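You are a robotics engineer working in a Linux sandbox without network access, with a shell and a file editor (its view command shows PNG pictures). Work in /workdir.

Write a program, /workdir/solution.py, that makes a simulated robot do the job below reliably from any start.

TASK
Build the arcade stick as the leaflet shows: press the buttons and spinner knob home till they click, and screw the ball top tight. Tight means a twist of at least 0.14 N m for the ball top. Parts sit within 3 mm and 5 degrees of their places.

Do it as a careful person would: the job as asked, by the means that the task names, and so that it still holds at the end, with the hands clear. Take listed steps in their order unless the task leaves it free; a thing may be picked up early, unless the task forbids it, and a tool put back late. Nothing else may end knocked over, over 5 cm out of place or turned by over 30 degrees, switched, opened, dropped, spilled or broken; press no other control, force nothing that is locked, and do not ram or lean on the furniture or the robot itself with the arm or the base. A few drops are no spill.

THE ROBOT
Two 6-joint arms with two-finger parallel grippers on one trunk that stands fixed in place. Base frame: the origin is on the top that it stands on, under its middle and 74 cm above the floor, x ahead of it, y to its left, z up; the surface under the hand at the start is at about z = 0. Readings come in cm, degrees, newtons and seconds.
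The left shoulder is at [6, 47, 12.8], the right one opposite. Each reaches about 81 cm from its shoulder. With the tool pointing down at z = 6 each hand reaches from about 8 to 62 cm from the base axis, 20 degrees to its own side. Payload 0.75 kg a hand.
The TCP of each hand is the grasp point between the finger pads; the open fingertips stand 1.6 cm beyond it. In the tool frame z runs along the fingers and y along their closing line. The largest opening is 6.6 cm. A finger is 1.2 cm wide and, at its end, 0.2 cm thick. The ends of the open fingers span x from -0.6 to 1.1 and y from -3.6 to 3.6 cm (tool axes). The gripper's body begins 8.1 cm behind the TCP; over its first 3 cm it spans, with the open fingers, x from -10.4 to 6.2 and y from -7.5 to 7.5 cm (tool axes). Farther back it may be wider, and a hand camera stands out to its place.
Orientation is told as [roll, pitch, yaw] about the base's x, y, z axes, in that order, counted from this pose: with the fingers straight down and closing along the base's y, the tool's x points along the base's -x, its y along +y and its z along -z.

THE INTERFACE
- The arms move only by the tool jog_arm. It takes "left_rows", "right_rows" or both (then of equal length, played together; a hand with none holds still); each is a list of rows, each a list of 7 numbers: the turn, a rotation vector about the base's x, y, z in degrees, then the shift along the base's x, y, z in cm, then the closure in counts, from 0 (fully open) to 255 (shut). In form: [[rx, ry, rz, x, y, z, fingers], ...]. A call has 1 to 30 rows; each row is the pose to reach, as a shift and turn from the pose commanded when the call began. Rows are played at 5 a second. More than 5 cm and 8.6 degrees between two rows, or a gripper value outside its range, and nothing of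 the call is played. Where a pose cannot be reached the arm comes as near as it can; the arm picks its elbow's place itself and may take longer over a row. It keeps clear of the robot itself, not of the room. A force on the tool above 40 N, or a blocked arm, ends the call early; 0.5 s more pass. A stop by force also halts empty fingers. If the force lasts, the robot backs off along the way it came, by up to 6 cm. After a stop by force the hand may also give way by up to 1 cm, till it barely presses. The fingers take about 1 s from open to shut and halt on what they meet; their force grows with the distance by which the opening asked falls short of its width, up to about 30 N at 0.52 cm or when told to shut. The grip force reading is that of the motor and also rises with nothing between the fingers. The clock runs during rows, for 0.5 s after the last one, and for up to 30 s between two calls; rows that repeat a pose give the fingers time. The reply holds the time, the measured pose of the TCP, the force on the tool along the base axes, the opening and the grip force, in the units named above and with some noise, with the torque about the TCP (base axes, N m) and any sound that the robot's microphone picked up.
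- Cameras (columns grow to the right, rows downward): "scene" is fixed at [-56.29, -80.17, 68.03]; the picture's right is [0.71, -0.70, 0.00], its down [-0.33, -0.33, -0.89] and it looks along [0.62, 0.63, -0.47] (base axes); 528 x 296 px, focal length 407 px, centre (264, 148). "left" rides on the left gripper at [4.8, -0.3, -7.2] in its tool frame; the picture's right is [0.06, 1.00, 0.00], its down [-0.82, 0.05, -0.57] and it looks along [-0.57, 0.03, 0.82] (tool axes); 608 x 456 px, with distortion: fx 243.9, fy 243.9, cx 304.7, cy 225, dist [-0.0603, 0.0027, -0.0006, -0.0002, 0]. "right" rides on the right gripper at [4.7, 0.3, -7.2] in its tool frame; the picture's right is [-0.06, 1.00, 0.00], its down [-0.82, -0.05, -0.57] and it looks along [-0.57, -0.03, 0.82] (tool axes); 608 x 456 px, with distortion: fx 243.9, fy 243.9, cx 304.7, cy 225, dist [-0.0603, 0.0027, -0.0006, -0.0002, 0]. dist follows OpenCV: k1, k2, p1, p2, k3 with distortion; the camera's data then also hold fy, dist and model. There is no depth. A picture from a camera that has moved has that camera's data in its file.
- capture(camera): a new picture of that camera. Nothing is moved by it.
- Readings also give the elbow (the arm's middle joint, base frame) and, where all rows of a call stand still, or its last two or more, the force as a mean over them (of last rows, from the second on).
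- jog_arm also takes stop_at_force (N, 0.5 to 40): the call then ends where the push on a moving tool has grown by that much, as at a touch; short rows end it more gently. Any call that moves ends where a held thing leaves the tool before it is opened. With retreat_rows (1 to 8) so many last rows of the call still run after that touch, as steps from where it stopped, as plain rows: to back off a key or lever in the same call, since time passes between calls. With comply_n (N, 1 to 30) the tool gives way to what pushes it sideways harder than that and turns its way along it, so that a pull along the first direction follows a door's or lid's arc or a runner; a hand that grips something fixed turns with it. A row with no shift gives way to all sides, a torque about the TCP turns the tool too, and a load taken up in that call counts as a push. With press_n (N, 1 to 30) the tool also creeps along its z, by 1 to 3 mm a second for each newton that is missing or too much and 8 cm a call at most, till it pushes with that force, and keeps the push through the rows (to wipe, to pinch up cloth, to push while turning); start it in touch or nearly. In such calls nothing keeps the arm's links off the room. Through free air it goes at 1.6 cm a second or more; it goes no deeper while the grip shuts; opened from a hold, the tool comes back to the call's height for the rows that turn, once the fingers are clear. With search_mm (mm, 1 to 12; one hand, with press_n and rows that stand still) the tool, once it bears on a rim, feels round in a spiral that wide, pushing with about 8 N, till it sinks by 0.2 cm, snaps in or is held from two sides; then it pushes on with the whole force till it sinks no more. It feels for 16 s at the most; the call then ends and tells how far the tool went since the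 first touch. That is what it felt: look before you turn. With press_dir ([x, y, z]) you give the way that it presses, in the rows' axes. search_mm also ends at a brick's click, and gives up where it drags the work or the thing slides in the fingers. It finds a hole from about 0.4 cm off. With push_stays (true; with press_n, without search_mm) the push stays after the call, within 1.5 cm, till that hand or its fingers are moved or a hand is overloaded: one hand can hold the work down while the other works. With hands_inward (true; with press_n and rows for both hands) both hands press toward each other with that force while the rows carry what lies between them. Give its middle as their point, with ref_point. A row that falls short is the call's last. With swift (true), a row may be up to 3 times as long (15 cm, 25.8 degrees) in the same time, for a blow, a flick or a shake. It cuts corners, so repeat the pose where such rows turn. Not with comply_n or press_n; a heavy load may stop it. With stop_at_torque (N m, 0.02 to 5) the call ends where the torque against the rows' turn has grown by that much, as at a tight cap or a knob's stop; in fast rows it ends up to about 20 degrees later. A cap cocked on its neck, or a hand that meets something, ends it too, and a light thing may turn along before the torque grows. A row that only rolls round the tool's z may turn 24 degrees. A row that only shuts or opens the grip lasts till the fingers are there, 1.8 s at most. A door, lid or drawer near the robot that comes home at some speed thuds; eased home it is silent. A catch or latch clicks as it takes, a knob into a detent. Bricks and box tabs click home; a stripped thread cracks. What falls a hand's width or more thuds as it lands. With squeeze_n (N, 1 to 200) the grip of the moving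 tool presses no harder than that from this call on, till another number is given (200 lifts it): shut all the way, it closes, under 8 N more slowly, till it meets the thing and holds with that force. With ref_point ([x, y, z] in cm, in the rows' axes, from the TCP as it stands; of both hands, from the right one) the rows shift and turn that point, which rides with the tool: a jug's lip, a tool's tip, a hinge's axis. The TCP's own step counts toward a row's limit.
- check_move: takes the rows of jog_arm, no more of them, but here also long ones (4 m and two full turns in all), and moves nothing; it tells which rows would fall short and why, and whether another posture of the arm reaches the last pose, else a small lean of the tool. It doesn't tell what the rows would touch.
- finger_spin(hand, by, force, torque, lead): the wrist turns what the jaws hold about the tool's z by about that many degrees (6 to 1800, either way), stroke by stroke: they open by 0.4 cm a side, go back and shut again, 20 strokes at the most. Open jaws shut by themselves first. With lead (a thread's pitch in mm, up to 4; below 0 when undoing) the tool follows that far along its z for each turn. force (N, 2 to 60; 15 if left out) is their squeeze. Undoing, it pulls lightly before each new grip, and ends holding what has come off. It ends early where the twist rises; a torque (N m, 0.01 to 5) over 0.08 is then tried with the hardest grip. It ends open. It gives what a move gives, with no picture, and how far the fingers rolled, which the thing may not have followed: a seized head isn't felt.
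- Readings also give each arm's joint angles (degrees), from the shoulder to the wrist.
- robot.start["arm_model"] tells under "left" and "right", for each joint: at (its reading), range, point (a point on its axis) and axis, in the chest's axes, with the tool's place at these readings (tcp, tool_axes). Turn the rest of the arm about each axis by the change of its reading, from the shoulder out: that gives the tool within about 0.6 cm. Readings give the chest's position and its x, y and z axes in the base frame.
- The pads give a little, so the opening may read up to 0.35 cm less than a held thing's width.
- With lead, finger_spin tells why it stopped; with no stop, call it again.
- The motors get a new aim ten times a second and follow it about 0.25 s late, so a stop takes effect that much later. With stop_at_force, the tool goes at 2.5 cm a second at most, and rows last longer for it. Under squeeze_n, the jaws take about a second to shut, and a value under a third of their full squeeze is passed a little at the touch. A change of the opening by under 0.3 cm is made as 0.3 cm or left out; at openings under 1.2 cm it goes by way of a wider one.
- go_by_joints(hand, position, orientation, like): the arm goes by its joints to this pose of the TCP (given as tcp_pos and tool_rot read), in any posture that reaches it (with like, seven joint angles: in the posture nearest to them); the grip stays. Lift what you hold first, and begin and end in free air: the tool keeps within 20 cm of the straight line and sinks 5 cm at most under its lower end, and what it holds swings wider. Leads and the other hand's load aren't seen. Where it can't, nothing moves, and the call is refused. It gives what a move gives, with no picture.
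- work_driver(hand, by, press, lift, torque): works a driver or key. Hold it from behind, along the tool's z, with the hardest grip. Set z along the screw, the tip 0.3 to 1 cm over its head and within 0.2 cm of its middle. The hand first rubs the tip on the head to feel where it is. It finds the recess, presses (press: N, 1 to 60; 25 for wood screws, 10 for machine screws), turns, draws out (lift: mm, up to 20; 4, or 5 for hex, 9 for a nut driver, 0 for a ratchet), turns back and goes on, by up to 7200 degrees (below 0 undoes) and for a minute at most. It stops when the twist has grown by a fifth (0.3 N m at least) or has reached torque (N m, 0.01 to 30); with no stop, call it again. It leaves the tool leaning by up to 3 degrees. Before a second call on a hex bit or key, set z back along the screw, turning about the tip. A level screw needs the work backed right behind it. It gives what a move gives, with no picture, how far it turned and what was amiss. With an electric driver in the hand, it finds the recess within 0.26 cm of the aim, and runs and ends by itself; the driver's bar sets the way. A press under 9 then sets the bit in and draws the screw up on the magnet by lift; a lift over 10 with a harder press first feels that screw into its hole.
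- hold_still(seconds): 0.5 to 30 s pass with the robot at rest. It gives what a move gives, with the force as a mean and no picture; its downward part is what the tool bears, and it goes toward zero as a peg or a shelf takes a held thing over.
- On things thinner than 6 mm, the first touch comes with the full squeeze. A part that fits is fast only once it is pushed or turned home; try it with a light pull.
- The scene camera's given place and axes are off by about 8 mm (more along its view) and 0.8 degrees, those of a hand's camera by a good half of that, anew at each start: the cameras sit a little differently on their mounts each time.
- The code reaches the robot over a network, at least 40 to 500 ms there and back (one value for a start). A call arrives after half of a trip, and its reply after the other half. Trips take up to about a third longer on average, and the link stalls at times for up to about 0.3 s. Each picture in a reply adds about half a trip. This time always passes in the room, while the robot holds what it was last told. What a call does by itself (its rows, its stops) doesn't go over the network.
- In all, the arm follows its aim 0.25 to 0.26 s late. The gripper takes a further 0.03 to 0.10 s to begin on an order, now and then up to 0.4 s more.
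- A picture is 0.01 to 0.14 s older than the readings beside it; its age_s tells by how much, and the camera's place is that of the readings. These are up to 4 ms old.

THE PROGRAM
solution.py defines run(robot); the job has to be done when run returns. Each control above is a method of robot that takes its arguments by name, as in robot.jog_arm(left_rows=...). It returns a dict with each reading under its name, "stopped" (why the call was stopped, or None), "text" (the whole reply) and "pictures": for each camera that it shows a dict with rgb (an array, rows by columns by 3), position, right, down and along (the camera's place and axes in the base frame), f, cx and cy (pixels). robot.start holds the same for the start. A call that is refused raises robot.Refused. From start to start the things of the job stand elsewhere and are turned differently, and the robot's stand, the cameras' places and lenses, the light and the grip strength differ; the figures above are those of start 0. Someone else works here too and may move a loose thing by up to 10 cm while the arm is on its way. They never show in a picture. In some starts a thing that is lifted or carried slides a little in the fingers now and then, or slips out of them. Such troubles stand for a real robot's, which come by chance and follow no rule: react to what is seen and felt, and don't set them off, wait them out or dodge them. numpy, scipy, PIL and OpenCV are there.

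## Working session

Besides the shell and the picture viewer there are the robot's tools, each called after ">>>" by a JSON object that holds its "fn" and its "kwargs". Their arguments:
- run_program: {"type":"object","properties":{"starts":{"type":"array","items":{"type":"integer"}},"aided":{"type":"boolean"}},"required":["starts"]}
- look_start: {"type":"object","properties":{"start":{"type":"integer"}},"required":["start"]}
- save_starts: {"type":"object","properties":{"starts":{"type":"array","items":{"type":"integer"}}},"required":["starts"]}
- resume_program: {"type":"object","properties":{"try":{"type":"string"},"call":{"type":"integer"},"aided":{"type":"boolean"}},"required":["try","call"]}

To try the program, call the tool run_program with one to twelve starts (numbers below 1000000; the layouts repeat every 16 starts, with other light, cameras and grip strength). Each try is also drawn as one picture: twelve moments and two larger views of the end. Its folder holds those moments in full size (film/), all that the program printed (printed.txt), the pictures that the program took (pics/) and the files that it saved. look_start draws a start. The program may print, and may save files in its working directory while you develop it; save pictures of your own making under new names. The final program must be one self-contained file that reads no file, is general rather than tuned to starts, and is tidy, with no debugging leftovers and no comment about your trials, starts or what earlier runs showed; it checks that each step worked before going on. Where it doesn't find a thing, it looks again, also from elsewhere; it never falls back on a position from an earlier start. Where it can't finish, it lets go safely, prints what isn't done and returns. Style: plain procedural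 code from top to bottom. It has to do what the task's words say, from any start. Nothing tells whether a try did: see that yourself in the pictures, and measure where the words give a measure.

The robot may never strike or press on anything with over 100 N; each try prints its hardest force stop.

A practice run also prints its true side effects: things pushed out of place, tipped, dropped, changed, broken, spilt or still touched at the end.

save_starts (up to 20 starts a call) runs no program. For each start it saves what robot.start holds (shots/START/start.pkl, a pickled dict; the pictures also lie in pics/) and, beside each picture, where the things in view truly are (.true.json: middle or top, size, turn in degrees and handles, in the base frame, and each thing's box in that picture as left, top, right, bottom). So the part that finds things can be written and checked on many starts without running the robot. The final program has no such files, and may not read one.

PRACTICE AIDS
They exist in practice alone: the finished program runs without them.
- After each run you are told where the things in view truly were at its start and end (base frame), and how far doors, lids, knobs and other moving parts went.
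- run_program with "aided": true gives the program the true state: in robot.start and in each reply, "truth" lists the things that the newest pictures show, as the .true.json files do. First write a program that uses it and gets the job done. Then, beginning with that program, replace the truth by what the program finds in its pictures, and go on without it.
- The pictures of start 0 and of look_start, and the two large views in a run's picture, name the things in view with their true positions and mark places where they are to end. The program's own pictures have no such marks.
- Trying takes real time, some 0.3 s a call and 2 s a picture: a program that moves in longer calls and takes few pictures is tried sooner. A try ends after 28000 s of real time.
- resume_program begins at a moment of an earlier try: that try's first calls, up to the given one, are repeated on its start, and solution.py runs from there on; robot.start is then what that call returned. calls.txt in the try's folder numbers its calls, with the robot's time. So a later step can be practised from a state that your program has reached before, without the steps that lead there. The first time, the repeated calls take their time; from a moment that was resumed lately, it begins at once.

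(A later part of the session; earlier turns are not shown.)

View /workdir/pics/a.png

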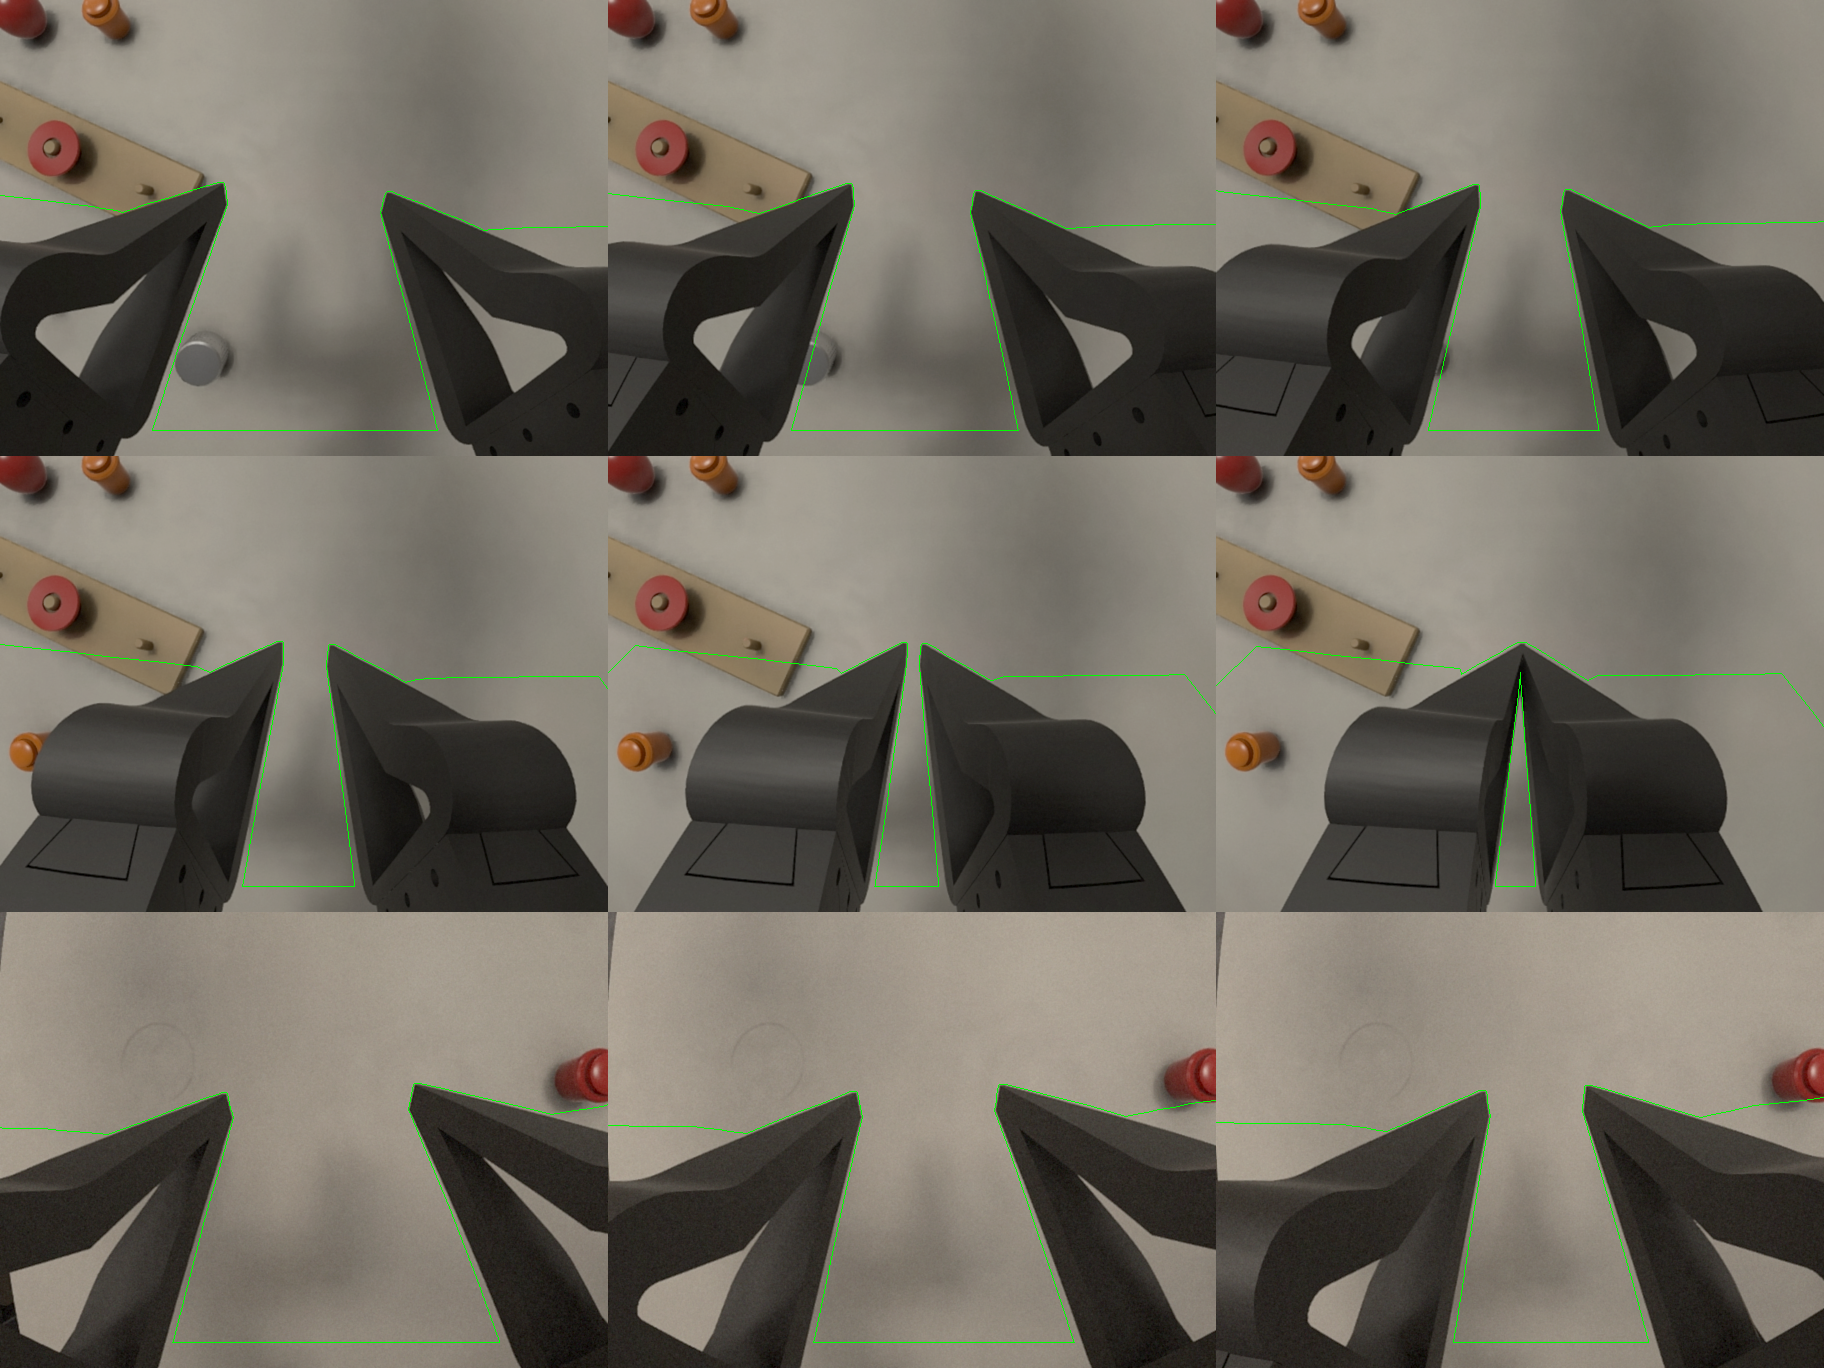

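```bash
cd /workdir; ls; ls dev dev/src runs; cat dev/src/00_head.py dev/src/10_geometry.py
```

```text
dev
pics
runs
shots
solution.py
start0
dev:
an1.py
ba.pkl
ba.py
base.py
e1.py
e2.py
e3.py
err.py
err2.py
fing.py
load.py
src
t1.py
t2.py
t3.py
util.py

dev/src:
00_head.py
10_geometry.py
20_vision.py

runs:
002_start6
003_start0
004_start0
004_start13
004_start2
004_start6
005_start0
005_start13
005_start14
"""Builds the arcade stick as its leaflet shows. Lengths are in cm, angles in radians."""
import cv2
import numpy as np
from scipy import ndimage
from scipy.spatial.transform import Rotation

HANDS = ('left', 'right')
UP = np.array([0.0, 0.0, 1.0])
DOWN = np.diag([-1.0, 1.0, -1.0])
DEG = np.pi / 180

# The filter's state holds for each arm: joint offsets (6), sag (3), a shift (3), the camera mount's error (6)
# and an error that belongs to the present posture (6); then the case's x, y and yaw.
SLOT = {'left': slice(0, 24), 'right': slice(24, 48), 'case': slice(48, 51)}
ARM_SD = ([1 * DEG] * 3 + [3 * DEG] * 3 + [0.5 * DEG] * 3 + [0.2, 0.2, 0.4] + [0.35 * DEG] * 3 + [0.6] * 3
          + [0.08 * DEG] * 3 + [0.04] * 3)

PANEL_Z = 5.0
COLUMNS = (-0.8, 2.8, 6.5, 10.2)
HOLES = {**{('near', k): (u, v) for k, (u, v) in enumerate(zip(COLUMNS, (-3.7, -2.3, -2.3, -2.9)))},
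         **{('far', k): (u, v) for k, (u, v) in enumerate(zip(COLUMNS, (0.2, 1.6, 1.6, 1.0)))},
         **{('back', k): (u, 7.0) for k, u in enumerate(COLUMNS)}}

S = {}


STRIPES = ((-6.755, 3.52, (1, 0, 0.4)), (-7.775, 2.05, (1, 0.7, -0.2)), (-8.778, 0.61, (-0.3, 1, 0.8)))
LETTER_EDGES = (((5.52, -8.6), (5.52, -6.9), (-1, 0), 6), ((13.32, -8.6), (13.32, -6.9), (1, 0), 6),
                ((5.7, -6.715), (6.1, -6.715), (0, 1), 3), ((6.95, -8.87), (7.4, -8.87), (0, -1), 3))
FINGER_EDGES = (((1.31, 1.13, -0.57), (0.92, 0.25, 1.43), (1, 1, 0), 14),
                ((0.64, 0.0, 1.59), (0.15, 0.0, 1.6), (0, -1, 1), 6),
                ((-0.18, 0.02, 1.37), (-1.63, 0.42, -2.54), (-1, -1, 0), 14))
FINGER_SHADOW = (((-0.1, 0, 1.6), (0.9, 0, 1.6), (0.9, 0.2, 1.6), (1.65, 1.9, -2.3), (2.2, 1.6, -3.4), (2.3, 5.5, -3.6),
                  (0, 9, -6.5), (-3.4, 0.7, -7)),)


# ---------------------------------------------------------------- geometry

def unit(v):
    v = np.asarray(v, float)
    return v / (np.linalg.norm(v, axis=-1, keepdims=True) + 1e-12)


def norm(v):
    return float(np.linalg.norm(v))


def wrap(angle):
    return (angle + np.pi) % (2 * np.pi) - np.pi


def turn(rotvec):
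    return cv2.Rodrigues(np.asarray(rotvec, float))[0]


def rotvec(R):
    return Rotation.from_matrix(R).as_rotvec()


def spin(angle):
    return turn([0, 0, angle])


def swing(a, b):
    """The least rotation that takes direction a to direction b."""
    a, b = unit(a), unit(b)
    axis = np.cross(a, b)
    if norm(axis) < 1e-9 and a @ b < 0:
        return turn(np.pi * unit(np.cross(a, [0.6, 0.8, 0.01])))
    return turn(unit(axis) * np.arctan2(norm(axis), a @ b))


def angle_between(a, b):
    return float(np.arccos(np.clip(unit(a) @ unit(b), -1, 1)))


def frame(R=None, p=(0, 0, 0)):
    T = np.eye(4)
    if R is not None:
        T[:3, :3] = R
    T[:3, 3] = p
    return T


def inverse(T):
    return frame(T[:3, :3].T, -T[:3, :3].T @ T[:3, 3])


def apply(T, points):
    return np.asarray(points, float) @ T[:3, :3].T + T[:3, 3]


def offset(x):
    return frame(turn(x[:3]), x[3:])


def offset_of(T):
    return np.r_[rotvec(T[:3, :3]), T[:3, 3]]


def shifted(T, step):
    return frame(T[:3, :3], T[:3, 3] + np.asarray(step, float))


def raised(T, height):
    return shifted(T, [0, 0, height])


def ring(radius, z, count):
    a = np.arange(count) * 2 * np.pi / count
    return np.c_[radius * np.cos(a), radius * np.sin(a), np.full(count, float(z))]


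# ---------------------------------------------------------------- arm model

def joint_axes(hand, T):
    """Axes of the six joints and points on them, for the tool pose T."""
    shoulder = S['shoulder'][hand]
    upper, fore, palm = S['links']
    wrist = T[:3, 3] - palm * T[:3, 2]
    reach = wrist - shoulder
    span = min(norm(reach), upper + fore - 1e-3)
    side = unit(np.cross(UP, reach))
    lift = np.arccos(np.clip((upper ** 2 + span ** 2 - fore ** 2) / (2 * upper * span), -1, 1))
    elbow = shoulder + upper * turn(-side * lift) @ unit(reach)
    forearm = unit(wrist - elbow)
    axes = np.array([UP, side, side, forearm, unit(np.cross(forearm, T[:3, 2])), T[:3, 2]])
    return axes, np.array([shoulder, shoulder, elbow, wrist, wrist, wrist])


def true_of(hand, read, x=None):
    """Where the tool truly is when its pose reads as `read`."""
    x = (S['x'] if x is None else x)[SLOT[hand]]
    axes, points = joint_axes(hand, read)
    errors = x[:6].copy()
    for k, joint in enumerate((1, 2, 4)):
        lever = np.cross(read[:3, 3] - points[joint], -UP) @ axes[joint]
        errors[joint] += x[6 + k] * lever / 50
    T = read
    for axis, point, error in zip(axes[::-1], points[::-1], errors[::-1]):
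        R = turn(axis * error)
        T = frame(R, point - R @ point) @ T
    return shifted(T, x[9:12]) @ offset(x[18:24])


def read_of(hand, T):
    """The reading at which the tool truly is at T."""
    read = T
    for _ in range(4):
        got = true_of(hand, read)
        read = frame(T[:3, :3] @ got[:3, :3].T @ read[:3, :3], read[:3, 3] + T[:3, 3] - got[:3, 3])
    return read


def mount(hand, x=None):
    """The hand camera's pose in the tool frame."""
    x = (S['x'] if x is None else x)[SLOT[hand]]
    nominal = S['mount'][hand]
    return frame(turn(x[12:15]) @ nominal[:3, :3], nominal[:3, 3] + x[15:18])


def case_pose(x=None):
    """The middle of the panel's face: x to the player's right, y away from the player."""
    x = (S['x'] if x is None else x)[SLOT['case']]
    return frame(spin(x[2]), [x[0], x[1], PANEL_Z])


def read_pose(hand):
    reply = S['reply']
    R = Rotation.from_euler('xyz', reply[hand + '_tool_rot'], degrees=True).as_matrix() @ DOWN
    return frame(R, reply[hand + '_tcp_pos'])


def tool_pose(hand):
    return true_of(hand, read_pose(hand))


def picture_pose(picture):
    u, _, vt = np.linalg.svd(np.array([picture['right'], picture['down'], picture['along']]).T)
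    return frame(u @ vt, picture['position'])


def set_up(robot):
    S.clear()
    S.update(robot=robot, reply=robot.start, x=np.zeros(51), P=np.diag(np.square(ARM_SD * 2 + [0, 0, 0])),
             shoulder={}, mount={}, last_seen={}, grip={}, held={}, fitted={}, parts=[],
             case_known=False, leaflet=None, board=None)
    for hand in HANDS:
        model = robot.start['arm_model'][hand]
        points = np.array(model['point'])
        S['shoulder'][hand] = points[1] + robot.start['chest position']
        S['links'] = norm(points[3] - points[1]), norm(points[5] - points[3]), norm(model['tcp'] - points[5])
        S['mount'][hand] = inverse(read_pose(hand)) @ picture_pose(robot.start['pictures'][hand])
        S['last_seen'][hand] = read_pose(hand)
        S['grip'][hand] = 0
        S['held'][hand] = None


# ---------------------------------------------------------------- self-calibration (a Kalman filter)

def slopes(predict, x):
    """How the pose given by predict(x) changes with each element of x."""
    back = inverse(predict(x))
    H = np.zeros((6, len(x)))
    for k in np.flatnonzero(np.diag(S['P']) > 0):
        D = back @ predict(x + 1e-5 * (np.arange(len(x)) == k))
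        H[:, k] = np.r_[D[2, 1], D[0, 2], D[1, 0], D[:3, 3]] / 1e-5
    return H


def pose_spread(predict):
    H = slopes(predict, S['x'])
    return H @ S['P'] @ H.T + np.diag(np.square([3e-4] * 3 + [0.01] * 3))


def learn(predict, seen, before, after):
    """Takes in that a pose, expected with covariance `before`, was seen with covariance `after`."""
    x = S['x']
    for _ in range(3):
        H = slopes(predict, x)
        spread = H @ S['P'] @ H.T + np.diag(np.square([3e-4] * 3 + [0.01] * 3))
        gain = S['P'] @ H.T @ np.linalg.inv(spread)
        x = S['x'] + gain @ (offset_of(inverse(predict(x)) @ seen) + H @ (x - S['x']))
    information = np.linalg.inv(after) - np.linalg.inv(before)
    P = S['P'] - gain @ (spread - np.linalg.inv(np.linalg.inv(spread) + information)) @ gain.T
    S['x'], S['P'] = x, (P + P.T) / 2


def forget_local_error(hand, read):
    """The part of the error that belongs to one posture fades as the hand moves on."""
    step = offset_of(inverse(S['last_seen'][hand]) @ read)
    keep = 0.9 * np.exp(-norm(step[3:]) / 15 - norm(step[:3]))
    S['last_seen'][hand] = read
    local = np.arange(51)[SLOT[hand]][18:]
    S['x'][local] *= keep
    S['P'][local] *= keep
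    S['P'][:, local] *= keep
    S['P'][local, local] += (1 - keep ** 2) * np.square(ARM_SD[18:])


def doubt_case(shift, angle):
    where = np.arange(51)[SLOT['case']]
    S['P'][where, where] += np.square([shift, shift, angle])
```

```bash
cd /workdir; cat dev/src/20_vision.py; cat dev/t3.py dev/load.py dev/util.py
```

```text
# ---------------------------------------------------------------- pictures

def project(view, points):
    """Pixels of points given in the camera's frame."""
    z = np.maximum(points[..., 2], 0.5)
    x, y = points[..., 0] / z, points[..., 1] / z
    k1, k2, p1, p2, k3 = view['dist']
    r2 = np.minimum(x * x + y * y, 5.0)
    gain = 1 + r2 * (k1 + r2 * (k2 + r2 * k3))
    return np.stack([view['f'] * (x * gain + 2 * p1 * x * y + p2 * (r2 + 2 * x * x)) + view['cx'],
                     view['fy'] * (y * gain + p1 * (r2 + 2 * y * y) + 2 * p2 * x * y) + view['cy']], -1)


def sight(view, pixels):
    """Directions of pixels in the camera's frame."""
    pixels = np.asarray(pixels, float)
    ray = np.concatenate([(pixels - [view['cx'], view['cy']]) / view['f'], np.ones_like(pixels[..., :1])], -1)
    for _ in range(12):
        ray[..., :2] += (pixels - project(view, ray)) / view['f']
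    return unit(ray)


def camera_pose(view, x=None):
    return true_of(view['hand'], view['read'], x) @ mount(view['hand'], x)


def pixels_of(view, points):
    return project(view, apply(inverse(camera_pose(view)), points))


def on_level(view, pixels, z):
    """Where the sight lines of pixels meet the height z."""
    camera = camera_pose(view)
    ray = sight(view, pixels) @ camera[:3, :3].T
    return camera[:3, 3] + ray * ((z - camera[2, 3]) / np.minimum(ray[..., 2], -1e-3))[..., None]


def sample(image, pixels, border=cv2.BORDER_REPLICATE):
    """The image's values at an array of pixels of any shape."""
    flat = pixels.reshape(-1, 2).astype(np.float32)
    grid = np.zeros((len(flat) // 1000 + 1, 1000, 2), np.float32)
    grid.reshape(-1, 2)[:len(flat)] = flat
    values = cv2.remap(image, grid, None, cv2.INTER_LINEAR, borderMode=border)
    return values.reshape(-1, *image.shape[2:])[:len(flat)].reshape(pixels.shape[:-1] + image.shape[2:])


def is_set(mask, pixels):
    return sample(mask, pixels, cv2.BORDER_CONSTANT) > 127


def paint(mask, pixels, value):
    hull = cv2.convexHull(np.clip(np.round(pixels), -3000, 3000).astype(np.int32).reshape(-1, 2))
    cv2.fillConvexPoly(mask, hull, value)


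def shrunk(mask, pixels):
    return cv2.erode(mask, cv2.getStructuringElement(cv2.MORPH_ELLIPSE, (2 * pixels + 1,) * 2))


def finger_free(view):
    """The part of the picture that the fingers leave free."""
    mask = np.full(view['image'].shape[:2], 255, np.uint8)
    to_camera = inverse(mount(view['hand']))
    for side in (-1, 1):
        for piece in FINGER_SHADOW:
            corners = (np.array(piece) + [0, view['opening'] / 2, 0]) * [1, side, 1]
            steps = np.linspace(0, 1, 6)[:, None, None]
            border = (corners * (1 - steps) + np.roll(corners, 1, 0) * steps).transpose(1, 0, 2)[:, ::-1]
            pixels = project(view, apply(to_camera, border.reshape(-1, 3)))
            cv2.fillPoly(mask, [np.round(pixels).astype(np.int32)], 0)
    mask[-25:] = 0
    return mask


def make_view(hand, picture):
    view = dict(picture, hand=hand, opening=S['reply'][hand + '_opening'])
    view['read'] = picture_pose(picture) @ inverse(S['mount'][hand])
    view['image'] = cv2.GaussianBlur(picture['rgb'].astype(np.float32), (0, 0), 0.7)
    view['free'] = finger_free(view)
    forget_local_error(hand, view['read'])
    return view


# ---------------------------------------------------------------- fitting a model's edges to a picture

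def find_edges(view, pixels, normals, tints, reach, either):
    """Along each normal, the offset and the strength of the clearest step of colour.

    tints holds the direction in which the colour should step; where `either` is set, its sign is free.
    """
    steps = np.arange(-reach - 1.5, reach + 1.51, 0.5)
    along = normals[:, ::-1] * [1, -1]
    line = pixels[:, None] + steps[:, None] * normals[:, None]
    profile = sum(sample(view['image'], line + k * along[:, None]) for k in (-1.5, -0.5, 0.5, 1.5)) / 4
    level = np.einsum('nsc,nc->ns', profile, tints)
    rise, steps = level[:, 4:] - level[:, :-4], steps[2:-2]
    rise = np.where(either[:, None], np.abs(rise), rise)
    peaks = (rise[:, 1:-1] >= rise[:, :-2]) & (rise[:, 1:-1] > rise[:, 2:])
    k = np.argmax(peaks * rise[:, 1:-1] * np.exp(-0.5 * (steps[1:-1] / reach) ** 2), 1) + 1
    rows = np.arange(len(k))
    a, b, c = rise[rows, k - 1], rise[rows, k], rise[rows, k + 1]
    return steps[k] + 0.25 * np.clip((a - c) / np.minimum(a - 2 * b + c, -1e-6), -2, 2), b * peaks[rows, k - 1]


def pixel_slopes(view, T, points, normals):
    """How far each point moves along its normal in the picture, for small changes of the pose T."""
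    base = project(view, apply(T, points))
    moved = [project(view, apply(T @ offset(1e-4 * d), points)) for d in np.eye(6)]
    return np.stack([np.sum((m - base) * normals, 1) / 1e-4 for m in moved], 1)


def fit_edges(view, T, spread, edges_at, reaches, noise=1.0):
    """Refines the pose T of a model in the camera's frame; `spread` is T's covariance.

    edges_at(T) gives the visible edges: points, normals in the picture, tints and free signs.
    Returns the pose, its covariance, how many edge points were looked for and how many of them agree.
    """
    start, prior = T, np.linalg.inv(spread)
    for reach in reaches:
        points, normals, tints, either = edges_at(T)
        if len(points) < 8:
            return start, spread, 0, 0
        pixels = project(view, apply(T, points))
        shift, strength = find_edges(view, pixels, normals, tints, reach, either)
        found = pixels + shift[:, None] * normals
        trust = np.clip((strength - 1.5) / 8, 0, 1) ** 2
        scale = max(reach / 5, 0.45)
        J = pixel_slopes(view, T, points, normals)
        for _ in range(6):
            miss = np.sum((project(view, apply(T, points)) - found) * normals, 1)
            weight = trust / (1 + (miss / scale) ** 2) ** 1.5 / (2 * scale * noise) ** 2
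            information = J.T @ (J * weight[:, None]) + prior
            pull = J.T @ (weight * miss) + prior @ offset_of(inverse(start) @ T)
            T = T @ offset(-np.linalg.solve(information, pull))
    return T, np.linalg.inv(information), len(points), int(np.sum((np.abs(miss) < 0.9) & (strength > 2.5)))


def picture_normals(view, T, points, outward, along):
    """Unit normals in the picture of edges that run `along` and have their outside towards `outward`."""
    pixels = project(view, apply(T, points))
    tangent = unit(project(view, apply(T, points + 0.02 * along)) - pixels)
    normals = tangent[:, ::-1] * [1, -1]
    side = np.sum(normals * (project(view, apply(T, points + 0.02 * outward)) - pixels), 1)
    return pixels, normals * np.where(side < 0, -1, 1)[:, None]


def reaches_for(view, T, spread, points, normals):
    """Ever narrower search ranges, beginning as wide as the pose's doubt asks."""
    J = pixel_slopes(view, T, points, normals)
    doubt = np.sqrt(np.percentile(np.einsum('ni,ij,nj->n', J, spread, J), 80))
    return [r for r in (30, 22, 15, 10) if r < 3.5 * doubt] + [6, 4, 3]


# ---------------------------------------------------------------- the fingers in the picture

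def finger_edges(view, T):
    points, along, outward = [], [], []
    for side in (-1, 1):
        for a, b, out, count in FINGER_EDGES:
            a, b = ((np.array(p) + [0, view['opening'] / 2, 0]) * [1, side, 1] for p in (a, b))
            points += list(np.linspace(a, b, count))
            along += [unit(b - a)] * count
            outward += [np.array(out) * [1, side, 1]] * count
    _, normals = picture_normals(view, T, np.array(points), np.array(outward), np.array(along))
    return np.array(points), normals, np.tile(unit([1, 1, 1]), (len(points), 1)), np.zeros(len(points), bool)


def see_fingers(view):
    """Learns where the camera sits on the hand from the fingers' outline."""
    def predict(x):
        return inverse(mount(view['hand'], x))
    T, spread = predict(S['x']), pose_spread(predict)
    reaches = reaches_for(view, T, spread, *finger_edges(view, T)[:2])
    seen, after, asked, agree = fit_edges(view, T, spread, lambda T: finger_edges(view, T), reaches)
    if agree < 0.85 * asked:
        return False
    learn(predict, seen, spread, after)
    view['free'] = finger_free(view)
    return True


# ---------------------------------------------------------------- the case in the picture

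def panel_marks():
    """Edges on the panel's face: point, outward direction, colour step, and how squarely it must face the eye."""
    marks = []

    def line(a, b, outward, tint, count, outline=False):
        marks.extend([*p, 0, *outward, 0, *unit(tint), -np.inf, 0 if outline else np.inf]
                     for p in np.linspace(a, b, count))

    for place, (u, v) in HOLES.items():
        if place not in S['fitted']:
            radius = 1.16 if place[0] == 'back' else 1.47
            marks.extend([u + p[0], v + p[1], 0, *unit(p), *unit([0.8, 0.9, 1.3]), -0.15, np.inf]
                         for p in ring(radius, 0, 20))
    for v, end, colour in STRIPES:
        for side in (-1, 1):
            line((-13.5, v + 0.343 * side), (end - 0.5, v + 0.343 * side), (0, side), -np.array(colour), 20)
        line((end, v - 0.15), (end, v + 0.15), (1, 0), -np.array(colour), 4)
        if v > -8:
            line((-14.51, v - 0.15), (-14.51, v + 0.15), (-1, 0), -np.array(colour), 4)
    for side in (-1, 1):
        line((-14, 9.99 * side), (14, 9.99 * side), (0, side), (1, 1, 1), 26, outline=True)
        line((15.06 * side, -9), (15.06 * side, 9), (side, 0), (1, 0, -0.8), 14)
        line((16.19 * side, -9), (16.19 * side, 9), (side, 0), (0.3, 1, 1.3), 18, outline=True)
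    for a, b, outward, count in LETTER_EDGES:
        line(a, b, outward, (-1, -1, -1), count)
    return np.array(marks)


def case_edges(view, T, marks, free):
    points, outward = marks[:, :3], marks[:, 3:6]
    pixels, normals = picture_normals(view, T, points, outward, np.cross(UP, outward))
    eye = inverse(T)[:3, 3]
    facing = np.sum((eye - points) * outward, 1) / eye[2]
    ok = (apply(T, points)[:, 2] > 3) & is_set(free, pixels) & (facing > marks[:, 9]) & (facing < marks[:, 10])
    return points[ok], normals[ok], marks[ok, 6:9], np.zeros(ok.sum(), bool)


def see_case(view):
    """Learns the case's place and the arm's errors from the case's edges. Tells whether they agreed."""
    def predict(x):
        return inverse(camera_pose(view, x)) @ case_pose(x)
    marks, free = panel_marks(), shrunk(view['free'], 5)
    free[:4] = free[:, :4] = free[:, -4:] = 0
    T, spread = predict(S['x']), pose_spread(predict)
    points, normals = case_edges(view, T, marks, free)[:2]
    if len(points) < 40:
        return False
    reaches = reaches_for(view, T, spread, points, normals)
    seen, after, asked, agree = fit_edges(view, T, spread, lambda T: case_edges(view, T, marks, free), reaches)
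    view['agree'] = asked, agree
    if asked < 40 or agree < 0.7 * asked:
        return False
    learn(predict, seen, spread, after)
    return True


def find_case(view):
    """Searches a picture for the panel's three stripes. Returns how well they match, and the case's x, y and yaw."""
    scale = 3.0
    grid = np.stack(np.meshgrid(np.arange(-5, 65, 1 / scale), np.arange(-45, 45, 1 / scale), indexing='ij'), -1)
    pixels = pixels_of(view, np.concatenate([grid, np.full_like(grid[..., :1], PANEL_Z)], -1))
    top = sample(view['image'], pixels)
    tint = (top - top.mean(-1, keepdims=True)) / (top.mean(-1, keepdims=True) + 15)
    tint *= is_set(view['free'], pixels)[..., None]
    layers = [np.clip(tint @ unit(colour - np.mean(colour)), 0, 0.4).astype(np.float32) for _, _, colour in STRIPES]
    cells = np.stack(np.meshgrid(*[np.arange(-11, 11.01, 1 / scale)] * 2, indexing='ij'), -1)
    middle = np.array([-6.0, -7.8])
    best = (0, None)
    for yaw in np.arange(0, 360, 3) * DEG:
        u, v = (cells @ spin(yaw)[:2, :2] + middle).transpose(2, 0, 1)
        match = 1
        for layer, (at, end, _) in zip(layers, STRIPES):
            pattern = ((abs(v - at) < 0.45) & (u > -14.5) & (u < end)).astype(np.float32)
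            match = match * np.maximum(cv2.matchTemplate(layer, pattern / pattern.sum(), cv2.TM_CCORR), 0) / 0.4
        i, j = np.unravel_index(match.argmax(), match.shape)
        if match[i, j] ** (1 / 3) > best[0]:
            best = (match[i, j] ** (1 / 3), np.r_[grid[i, j] + 11 - spin(yaw)[:2, :2] @ middle, yaw])
    return best


from load import *
def calib(run):
    s=load_start(run);fake(s);_,Sh=shots(run);Vs=[]
    for n,(h,r,p,t) in enumerate(Sh):
        S['reply']=r;v=make_view(h,p)
        if n%22<3: see_fingers(v)
        if not S['case_known']:
            sc,pose=find_case(v)
            if sc<.6: continue
            S['x'][48:]=pose;doubt_case(3,.1)
        ok=see_case(v);S['case_known']|=ok
        if ok: v['T']=inverse(camera_pose(v))@case_pose();Vs.append(v)
    return Vs
def side(v,T,c,z0,z1,w,s=80):
    eye=inverse(T)[:3,3];d=unit((eye-[*c,0])*[1,1,0]);r=np.cross(UP,d)
    a,z=np.meshgrid(np.arange(-w*s,w*s)/s,np.arange(z1*s,z0*s,-1)/s)
    X=np.array([*c,0])+a[...,None]*r+z[...,None]*UP
    im=np.clip(sample(v['rgb'].astype(np.float32),project(v,apply(T,X))),0,255);im=(255*(im/255)**.6).astype(np.uint8)
    for k in np.arange(np.ceil(z0*2),z1*2): im[int((z1-k/2)*s),::(2 if k%2 else 1)*2]=(0,255,0)
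    for k in np.arange(-int(w*2),int(w*2)+1): im[::4,min(int((w+k/2)*s),im.shape[1]-1)]=(0,255,0)
    return im
if __name__=='__main__':
    Vs=calib('004_start0')
    for v in Vs: v['eye']=inverse(v['T'])[:3,3]
    _,Sh=shots('005_start0');W=[]
    for h,r,p,t in Sh[24:28]:
        S['reply']=r;v=make_view(h,p);print(see_case(v),v.get('agree'));v['T']=inverse(camera_pose(v))@case_pose();W.append(v)
    def top(c,z,Vs):
        out=[]
        for v in Vs:
            s=80;a,b=np.meshgrid(np.arange(-1.5*s,1.5*s)/s,np.arange(1.5*s,-1.5*s,-1)/s)
            im=sample(v['rgb'].astype(np.float32),project(v,apply(v['T'],np.stack([a+c[0],b+c[1],0*a+z],-1))));im=(255*(im/255)**.6).astype(np.uint8)
            im[::40,::4]=(0,255,0);im[::4,::40]=(0,255,0);im[120]=im[:,120]=(255,255,0);out.append(im)
        return out
    ims=[side(W[0],W[0]['T'],(-9.8,-1.3),-1,5,1.5),side(W[2],W[2]['T'],(-10.5,6.6),-1,5,1.5),side(W[0],W[0]['T'],(-10.5,6.6),-1,5,1.5)]
    t=top((-9.8,-1.3),0,W[:2])+top((-10.5,6.6),0,W[2:])
    ims+=[np.vstack(t[:2]),np.vstack(t[2:])]
    sheet(ims,5,scale=1.5)
    print([inverse(w['T'])[:3,3] for w in W])
import glob,types,sys
sys.path.insert(0,'/workdir/dev')
from util import *
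np.set_printoptions(precision=2,suppress=True,linewidth=170)
SRC=''.join(open(f).read() for f in sorted(glob.glob('/workdir/dev/src/*.py')))
open('/tmp/src_all.py','w').write(SRC)
exec(compile(SRC,'/tmp/src_all.py','exec'),globals())
def fake(start): set_up(types.SimpleNamespace(start=start))
def load_start(run):
    L=pickle.load(open(f'/workdir/runs/{run}/log.pkl','rb')); s=dict(L[0][1],pictures=L[0][2]); return s
import pickle,numpy as np,cv2,glob
def shots(run):
    L=pickle.load(open(f'/workdir/runs/{run}/log.pkl','rb'))
    out=[]
    for t,r,p in L:
        if t.startswith('shot'):
            c=list(p)[0]; out.append((c,r,p[c],t))
    return L[0][1],out
def sheet(ims,cols,name='a',scale=1,gamma=1):
    ims=[cv2.resize(i,None,fx=scale,fy=scale,interpolation=cv2.INTER_CUBIC if scale>1 else cv2.INTER_AREA) if scale!=1 else i for i in ims]
    if gamma!=1: ims=[(255*(i/255)**gamma).astype(np.uint8) for i in ims]
    while len(ims)%cols: ims.append(np.zeros_like(ims[0]))
    cv2.imwrite(f'/workdir/pics/{name}.png',np.vstack([np.hstack(ims[i:i+cols]) for i in range(0,len(ims),cols)])[...,::-1])
```

```bash
cd /workdir; cat dev/base.py dev/e3.py; cat shots/0/pics/000_scene.true.json | head -c 5000
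```

```text
import numpy as np, cv2, pickle, time, json
from scipy.spatial.transform import Rotation as Rot
DOWN = np.diag([-1.0, 1.0, -1.0])
ST = {}
LOG = []
def rpy(a): return Rot.from_euler('xyz', a, degrees=True).as_matrix() @ DOWN
def to_rpy(R): return Rot.from_matrix(R @ DOWN).as_euler('xyz', degrees=True)
def note(r, tag=''):
    ST['r'] = r
    LOG.append((tag, {k: v for k, v in r.items() if k != 'pictures'}, {c: dict(p) for c, p in r.get('pictures', {}).items()} if ST.get('keep', True) else {}))
    return r
def pose(h):
    r = ST['r']
    return np.array(r[h + '_tcp_pos'], float), rpy(r[h + '_tool_rot'])
def init(robot):
    ST['robot'] = robot; ST['grip'] = {'left': 0, 'right': 0}
    note(robot.start, 'start')
def jog(h, rows, tag='jog', **kw):
    return note(ST['robot'].jog_arm(**{h + '_rows': [[float(x) for x in r] for r in rows]}, **kw), tag)
def move(h, p=None, R=None, grip=None, step=3.0, rest=1, tag='move', **kw):
    p0, R0 = pose(h)
    d = np.zeros(3) if p is None else np.array(p, float) - p0
    w = np.zeros(3) if R is None else Rot.from_matrix(R @ R0.T).as_rotvec(degrees=True)
    if grip is not None: ST['grip'][h] = grip
    n = int(max(1, np.ceil(np.linalg.norm(d) / step), np.ceil(np.linalg.norm(w) / 8)))
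    assert n + rest <= 30
    rows = [[*(w * min(i, n) / n), *(d * min(i, n) / n), ST['grip'][h]] for i in range(1, n + 1 + rest)]
    return jog(h, rows, tag, **kw)
def shot(c, tag=''):
    r = ST['robot'].capture(camera=c)
    LOG.append(('shot ' + tag, dict({k: v for k, v in ST['r'].items() if k != 'pictures'}, truth=r.get('truth')), r['pictures']))
    return r['pictures'][c]
def show(h, tag=''):
    r = ST['r']
    say(tag, 't', r['time_s'], r[h + '_tcp_pos'], r[h + '_tool_rot'], 'F', r[h + '_contact_force'], 'M', r[h + '_moment'], 'open', r[h + '_opening'], r[h + '_gripper_force'], 'stop', r['stopped'], list(r.get('pictures', {})))
def dump():
    pickle.dump(LOG, open('log.pkl', 'wb'))

def truth(name):
    return [t for t in ST['robot'].start['truth'] if name in t['name']]
SH={'left':np.array([6,47,12.8]),'right':np.array([6,-47,12.8])}

def say(*a):
    with open('say.txt','a') as f: print(*a,file=f)
def run(robot):
    init(robot)
    for h,s in (('left',1),('right',-1)):
        move(h,[35,s*47,22],rpy([0,0,0]))
        move(h,[42,s*50,9],rpy([0,35,0]))
        for g in (0,60,120,180,230,255,120,0):
            move(h,grip=g,rest=5); show(h,g); shot(h,'finger')
        move(h,[35,s*47,22],rpy([0,0,0]))
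    if abs(truth('case')[0]['centre'][0]-29.8)<.1:
        h='left'
        for name,xy,z in (('small',(26.7,35.3),1.2),('ball',(26.3,28.3),1.6),('knob',(51.2,43.3),.9),('washer',(36.9,33.2),1.6)):
            for pit,d in ((-35,3),(0,5)):
                R=rpy([0,pit,0]); p=np.array([*xy,z])-R[:,2]*d-R[:,0]*0+[0,0,1.5]
                if name!='knob': R=rpy([0,pit,-50]); p=np.array([*xy,z])-R[:,2]*d+[0,0,2.5]
                move(h,p+[0,0,8],R); move(h,p,R); move(h,p,R); show(h,name); shot(h,name); move(h,p+[0,0,8],R)
        for name,xy,z in (('stick',(28.7,12),8),('spin',(36.6,12.6),6)):
            for pit,d in ((-35,3),(0,5)):
                R=rpy([0,pit,-70]); p=np.array([*xy,z])-R[:,2]*d+[0,0,2.5]
                move(h,[*p[:2],20],R); move(h,p,R); move(h,p,R); show(h,name); shot(h,name); move(h,[*p[:2],20],R)
        move(h,[35,47,22],rpy([0,0,0]))
        h='right'
        for name,xy,z in (('large',(38.1,-33.2),1.2),):
            for pit,d in ((-35,2),(0,4)):
                R=rpy([0,pit,0]); p=np.array([*xy,z])-R[:,2]*d+[0,0,2.5]
                move(h,[*p[:2],15],R); move(h,p,R); move(h,p,R); show(h,name); shot(h,name); move(h,[*p[:2],15],R)
    dump()
{"time_s": 0.0, "things": [{"name": "arcade stick case", "centre": [29.8, 2.0, 4.6], "size": [32.4, 20.4, 9.1], "yaw": -90.0, "tilt": 0, "foot_top_z": [0.0, 9.1], "box": [219, 125, 332, 193]}, {"name": "shaft sleeve", "centre": [27.0, 23.0, 1.3], "size": [1.3, 1.3, 2.6], "yaw": 143.0, "tilt": 0, "foot_top_z": [0.0, 2.6]}, {"name": "dust washer", "centre": [36.9, 33.2, 2.1], "size": [3.8, 3.8, 0.2], "yaw": -113.0, "tilt": 0, "foot_top_z": [2.0, 2.2], "box": [224, 122, 233, 126]}, {"name": "large arcade button", "centre": [35.9, -19.2, 1.2], "size": [3.3, 3.3, 2.5], "yaw": -164.0, "tilt": 0, "foot_top_z": [0.0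, 2.5], "box": [331, 172, 342, 182]}, {"name": "large arcade button", "centre": [12.8, -3.4, 1.2], "size": [3.3, 3.3, 2.5], "yaw": 25.0, "tilt": 0, "foot_top_z": [0.0, 2.5], "box": [242, 180, 253, 192]}, {"name": "large arcade button", "centre": [52.4, -26.3, 1.2], "size": [3.3, 3.3, 2.5], "yaw": 15.0, "tilt": 0, "foot_top_z": [0.0, 2.5], "box": [380, 161, 390, 171]}, {"name": "large arcade button", "centre": [25.9, -18.9, 1.2], "size": [3.3, 3.3, 2.5], "yaw": 171.0, "tilt": 0, "foot_top_z": [0.0, 2.5], "box": [310, 183, 321, 195]}, {"name": "large arcade button", "centre": [4.1, -30.6, 1.2], "size": [3.3, 3.3, 2.5], "yaw": -28.0, "tilt": 0, "foot_top_z": [0.0, 2.5], "box": [290, 236, 304, 250]}, {"name": "large arcade button", "centre": [43.6, 7.7, 1.2], "size": [3.3, 3.3, 2.5], "yaw": 101.0, "tilt": 0, "foot_top_z": [0.0, 2.5]}, {"name": "large arcade button", "centre": [23.1, -32.0, 1.2], "size": [3.3, 3.3, 2.5], "yaw": 27.0, "tilt": 0, "foot_top_z": [0.0, 2.5], "box": [341, 206, 348, 215]}, {"name": "large arcade button", "centre": [38.1, -33.2, 1.2], "size": [3.3, 3.3, 2.5], "yaw": 86.0, "tilt": 0, "foot_top_z": [0.0, 2.5], "box": [376, 186, 386, 198]}, {"name": "small arcade button", "centre": [10.9, 29.5, 1.2], "size": [2.7, 2.7, 2.5], "yaw": -159.0, "tilt": 0, "foot_top_z": [0.0, 2.5], "box": [174, 147, 182, 155]}, {"name": "small arcade button", "centre": [26.7, 35.3, 1.2], "size": [2.7, 2.7, 2.5], "yaw": -54.0, "tilt": 0, "foot_top_z": [0.0, 2.5], "box": [201, 128, 208, 136]}, {"name": "small arcade button", "centre": [47.1, 31.3, 1.2], "size": [2.7, 2.7, 2.5], "yaw": -7.0, "tilt": 0, "foot_top_z": [0.0, 2.5], "box": [248, 116, 254, 124]}, {"name": "small arcade button", "centre": [12.0, 11.3, 1.2], "size": [2.7, 2.7, 2.5], "yaw": -17.0, "tilt": 0, "foot_top_z":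 [0.0, 2.5], "box": [210, 164, 218, 174]}, {"name": "spinner knob", "centre": [51.2, 43.3, 0.9], "size": [3.2, 3.2, 1.8], "yaw": 29.0, "tilt": 0, "foot_top_z": [0.0, 1.8], "box": [235, 107, 242, 113]}]}
```

```bash
cd /workdir/dev; sed -i 's/im\[int((z1-k\/2)\*s),::/im[min(int((z1-k\/2)*s),len(im)-1),::/' t3.py; python t3.py
```

```text
True (287, 282)
True (291, 291)
True (185, 179)
True (220, 219)
[array([-19.54,  -4.74,  10.1 ]), array([-14.8 ,  -3.09,  17.07]), array([-20.06,   3.  ,   7.99]), array([-15.34,   4.92,  15.05])]
```

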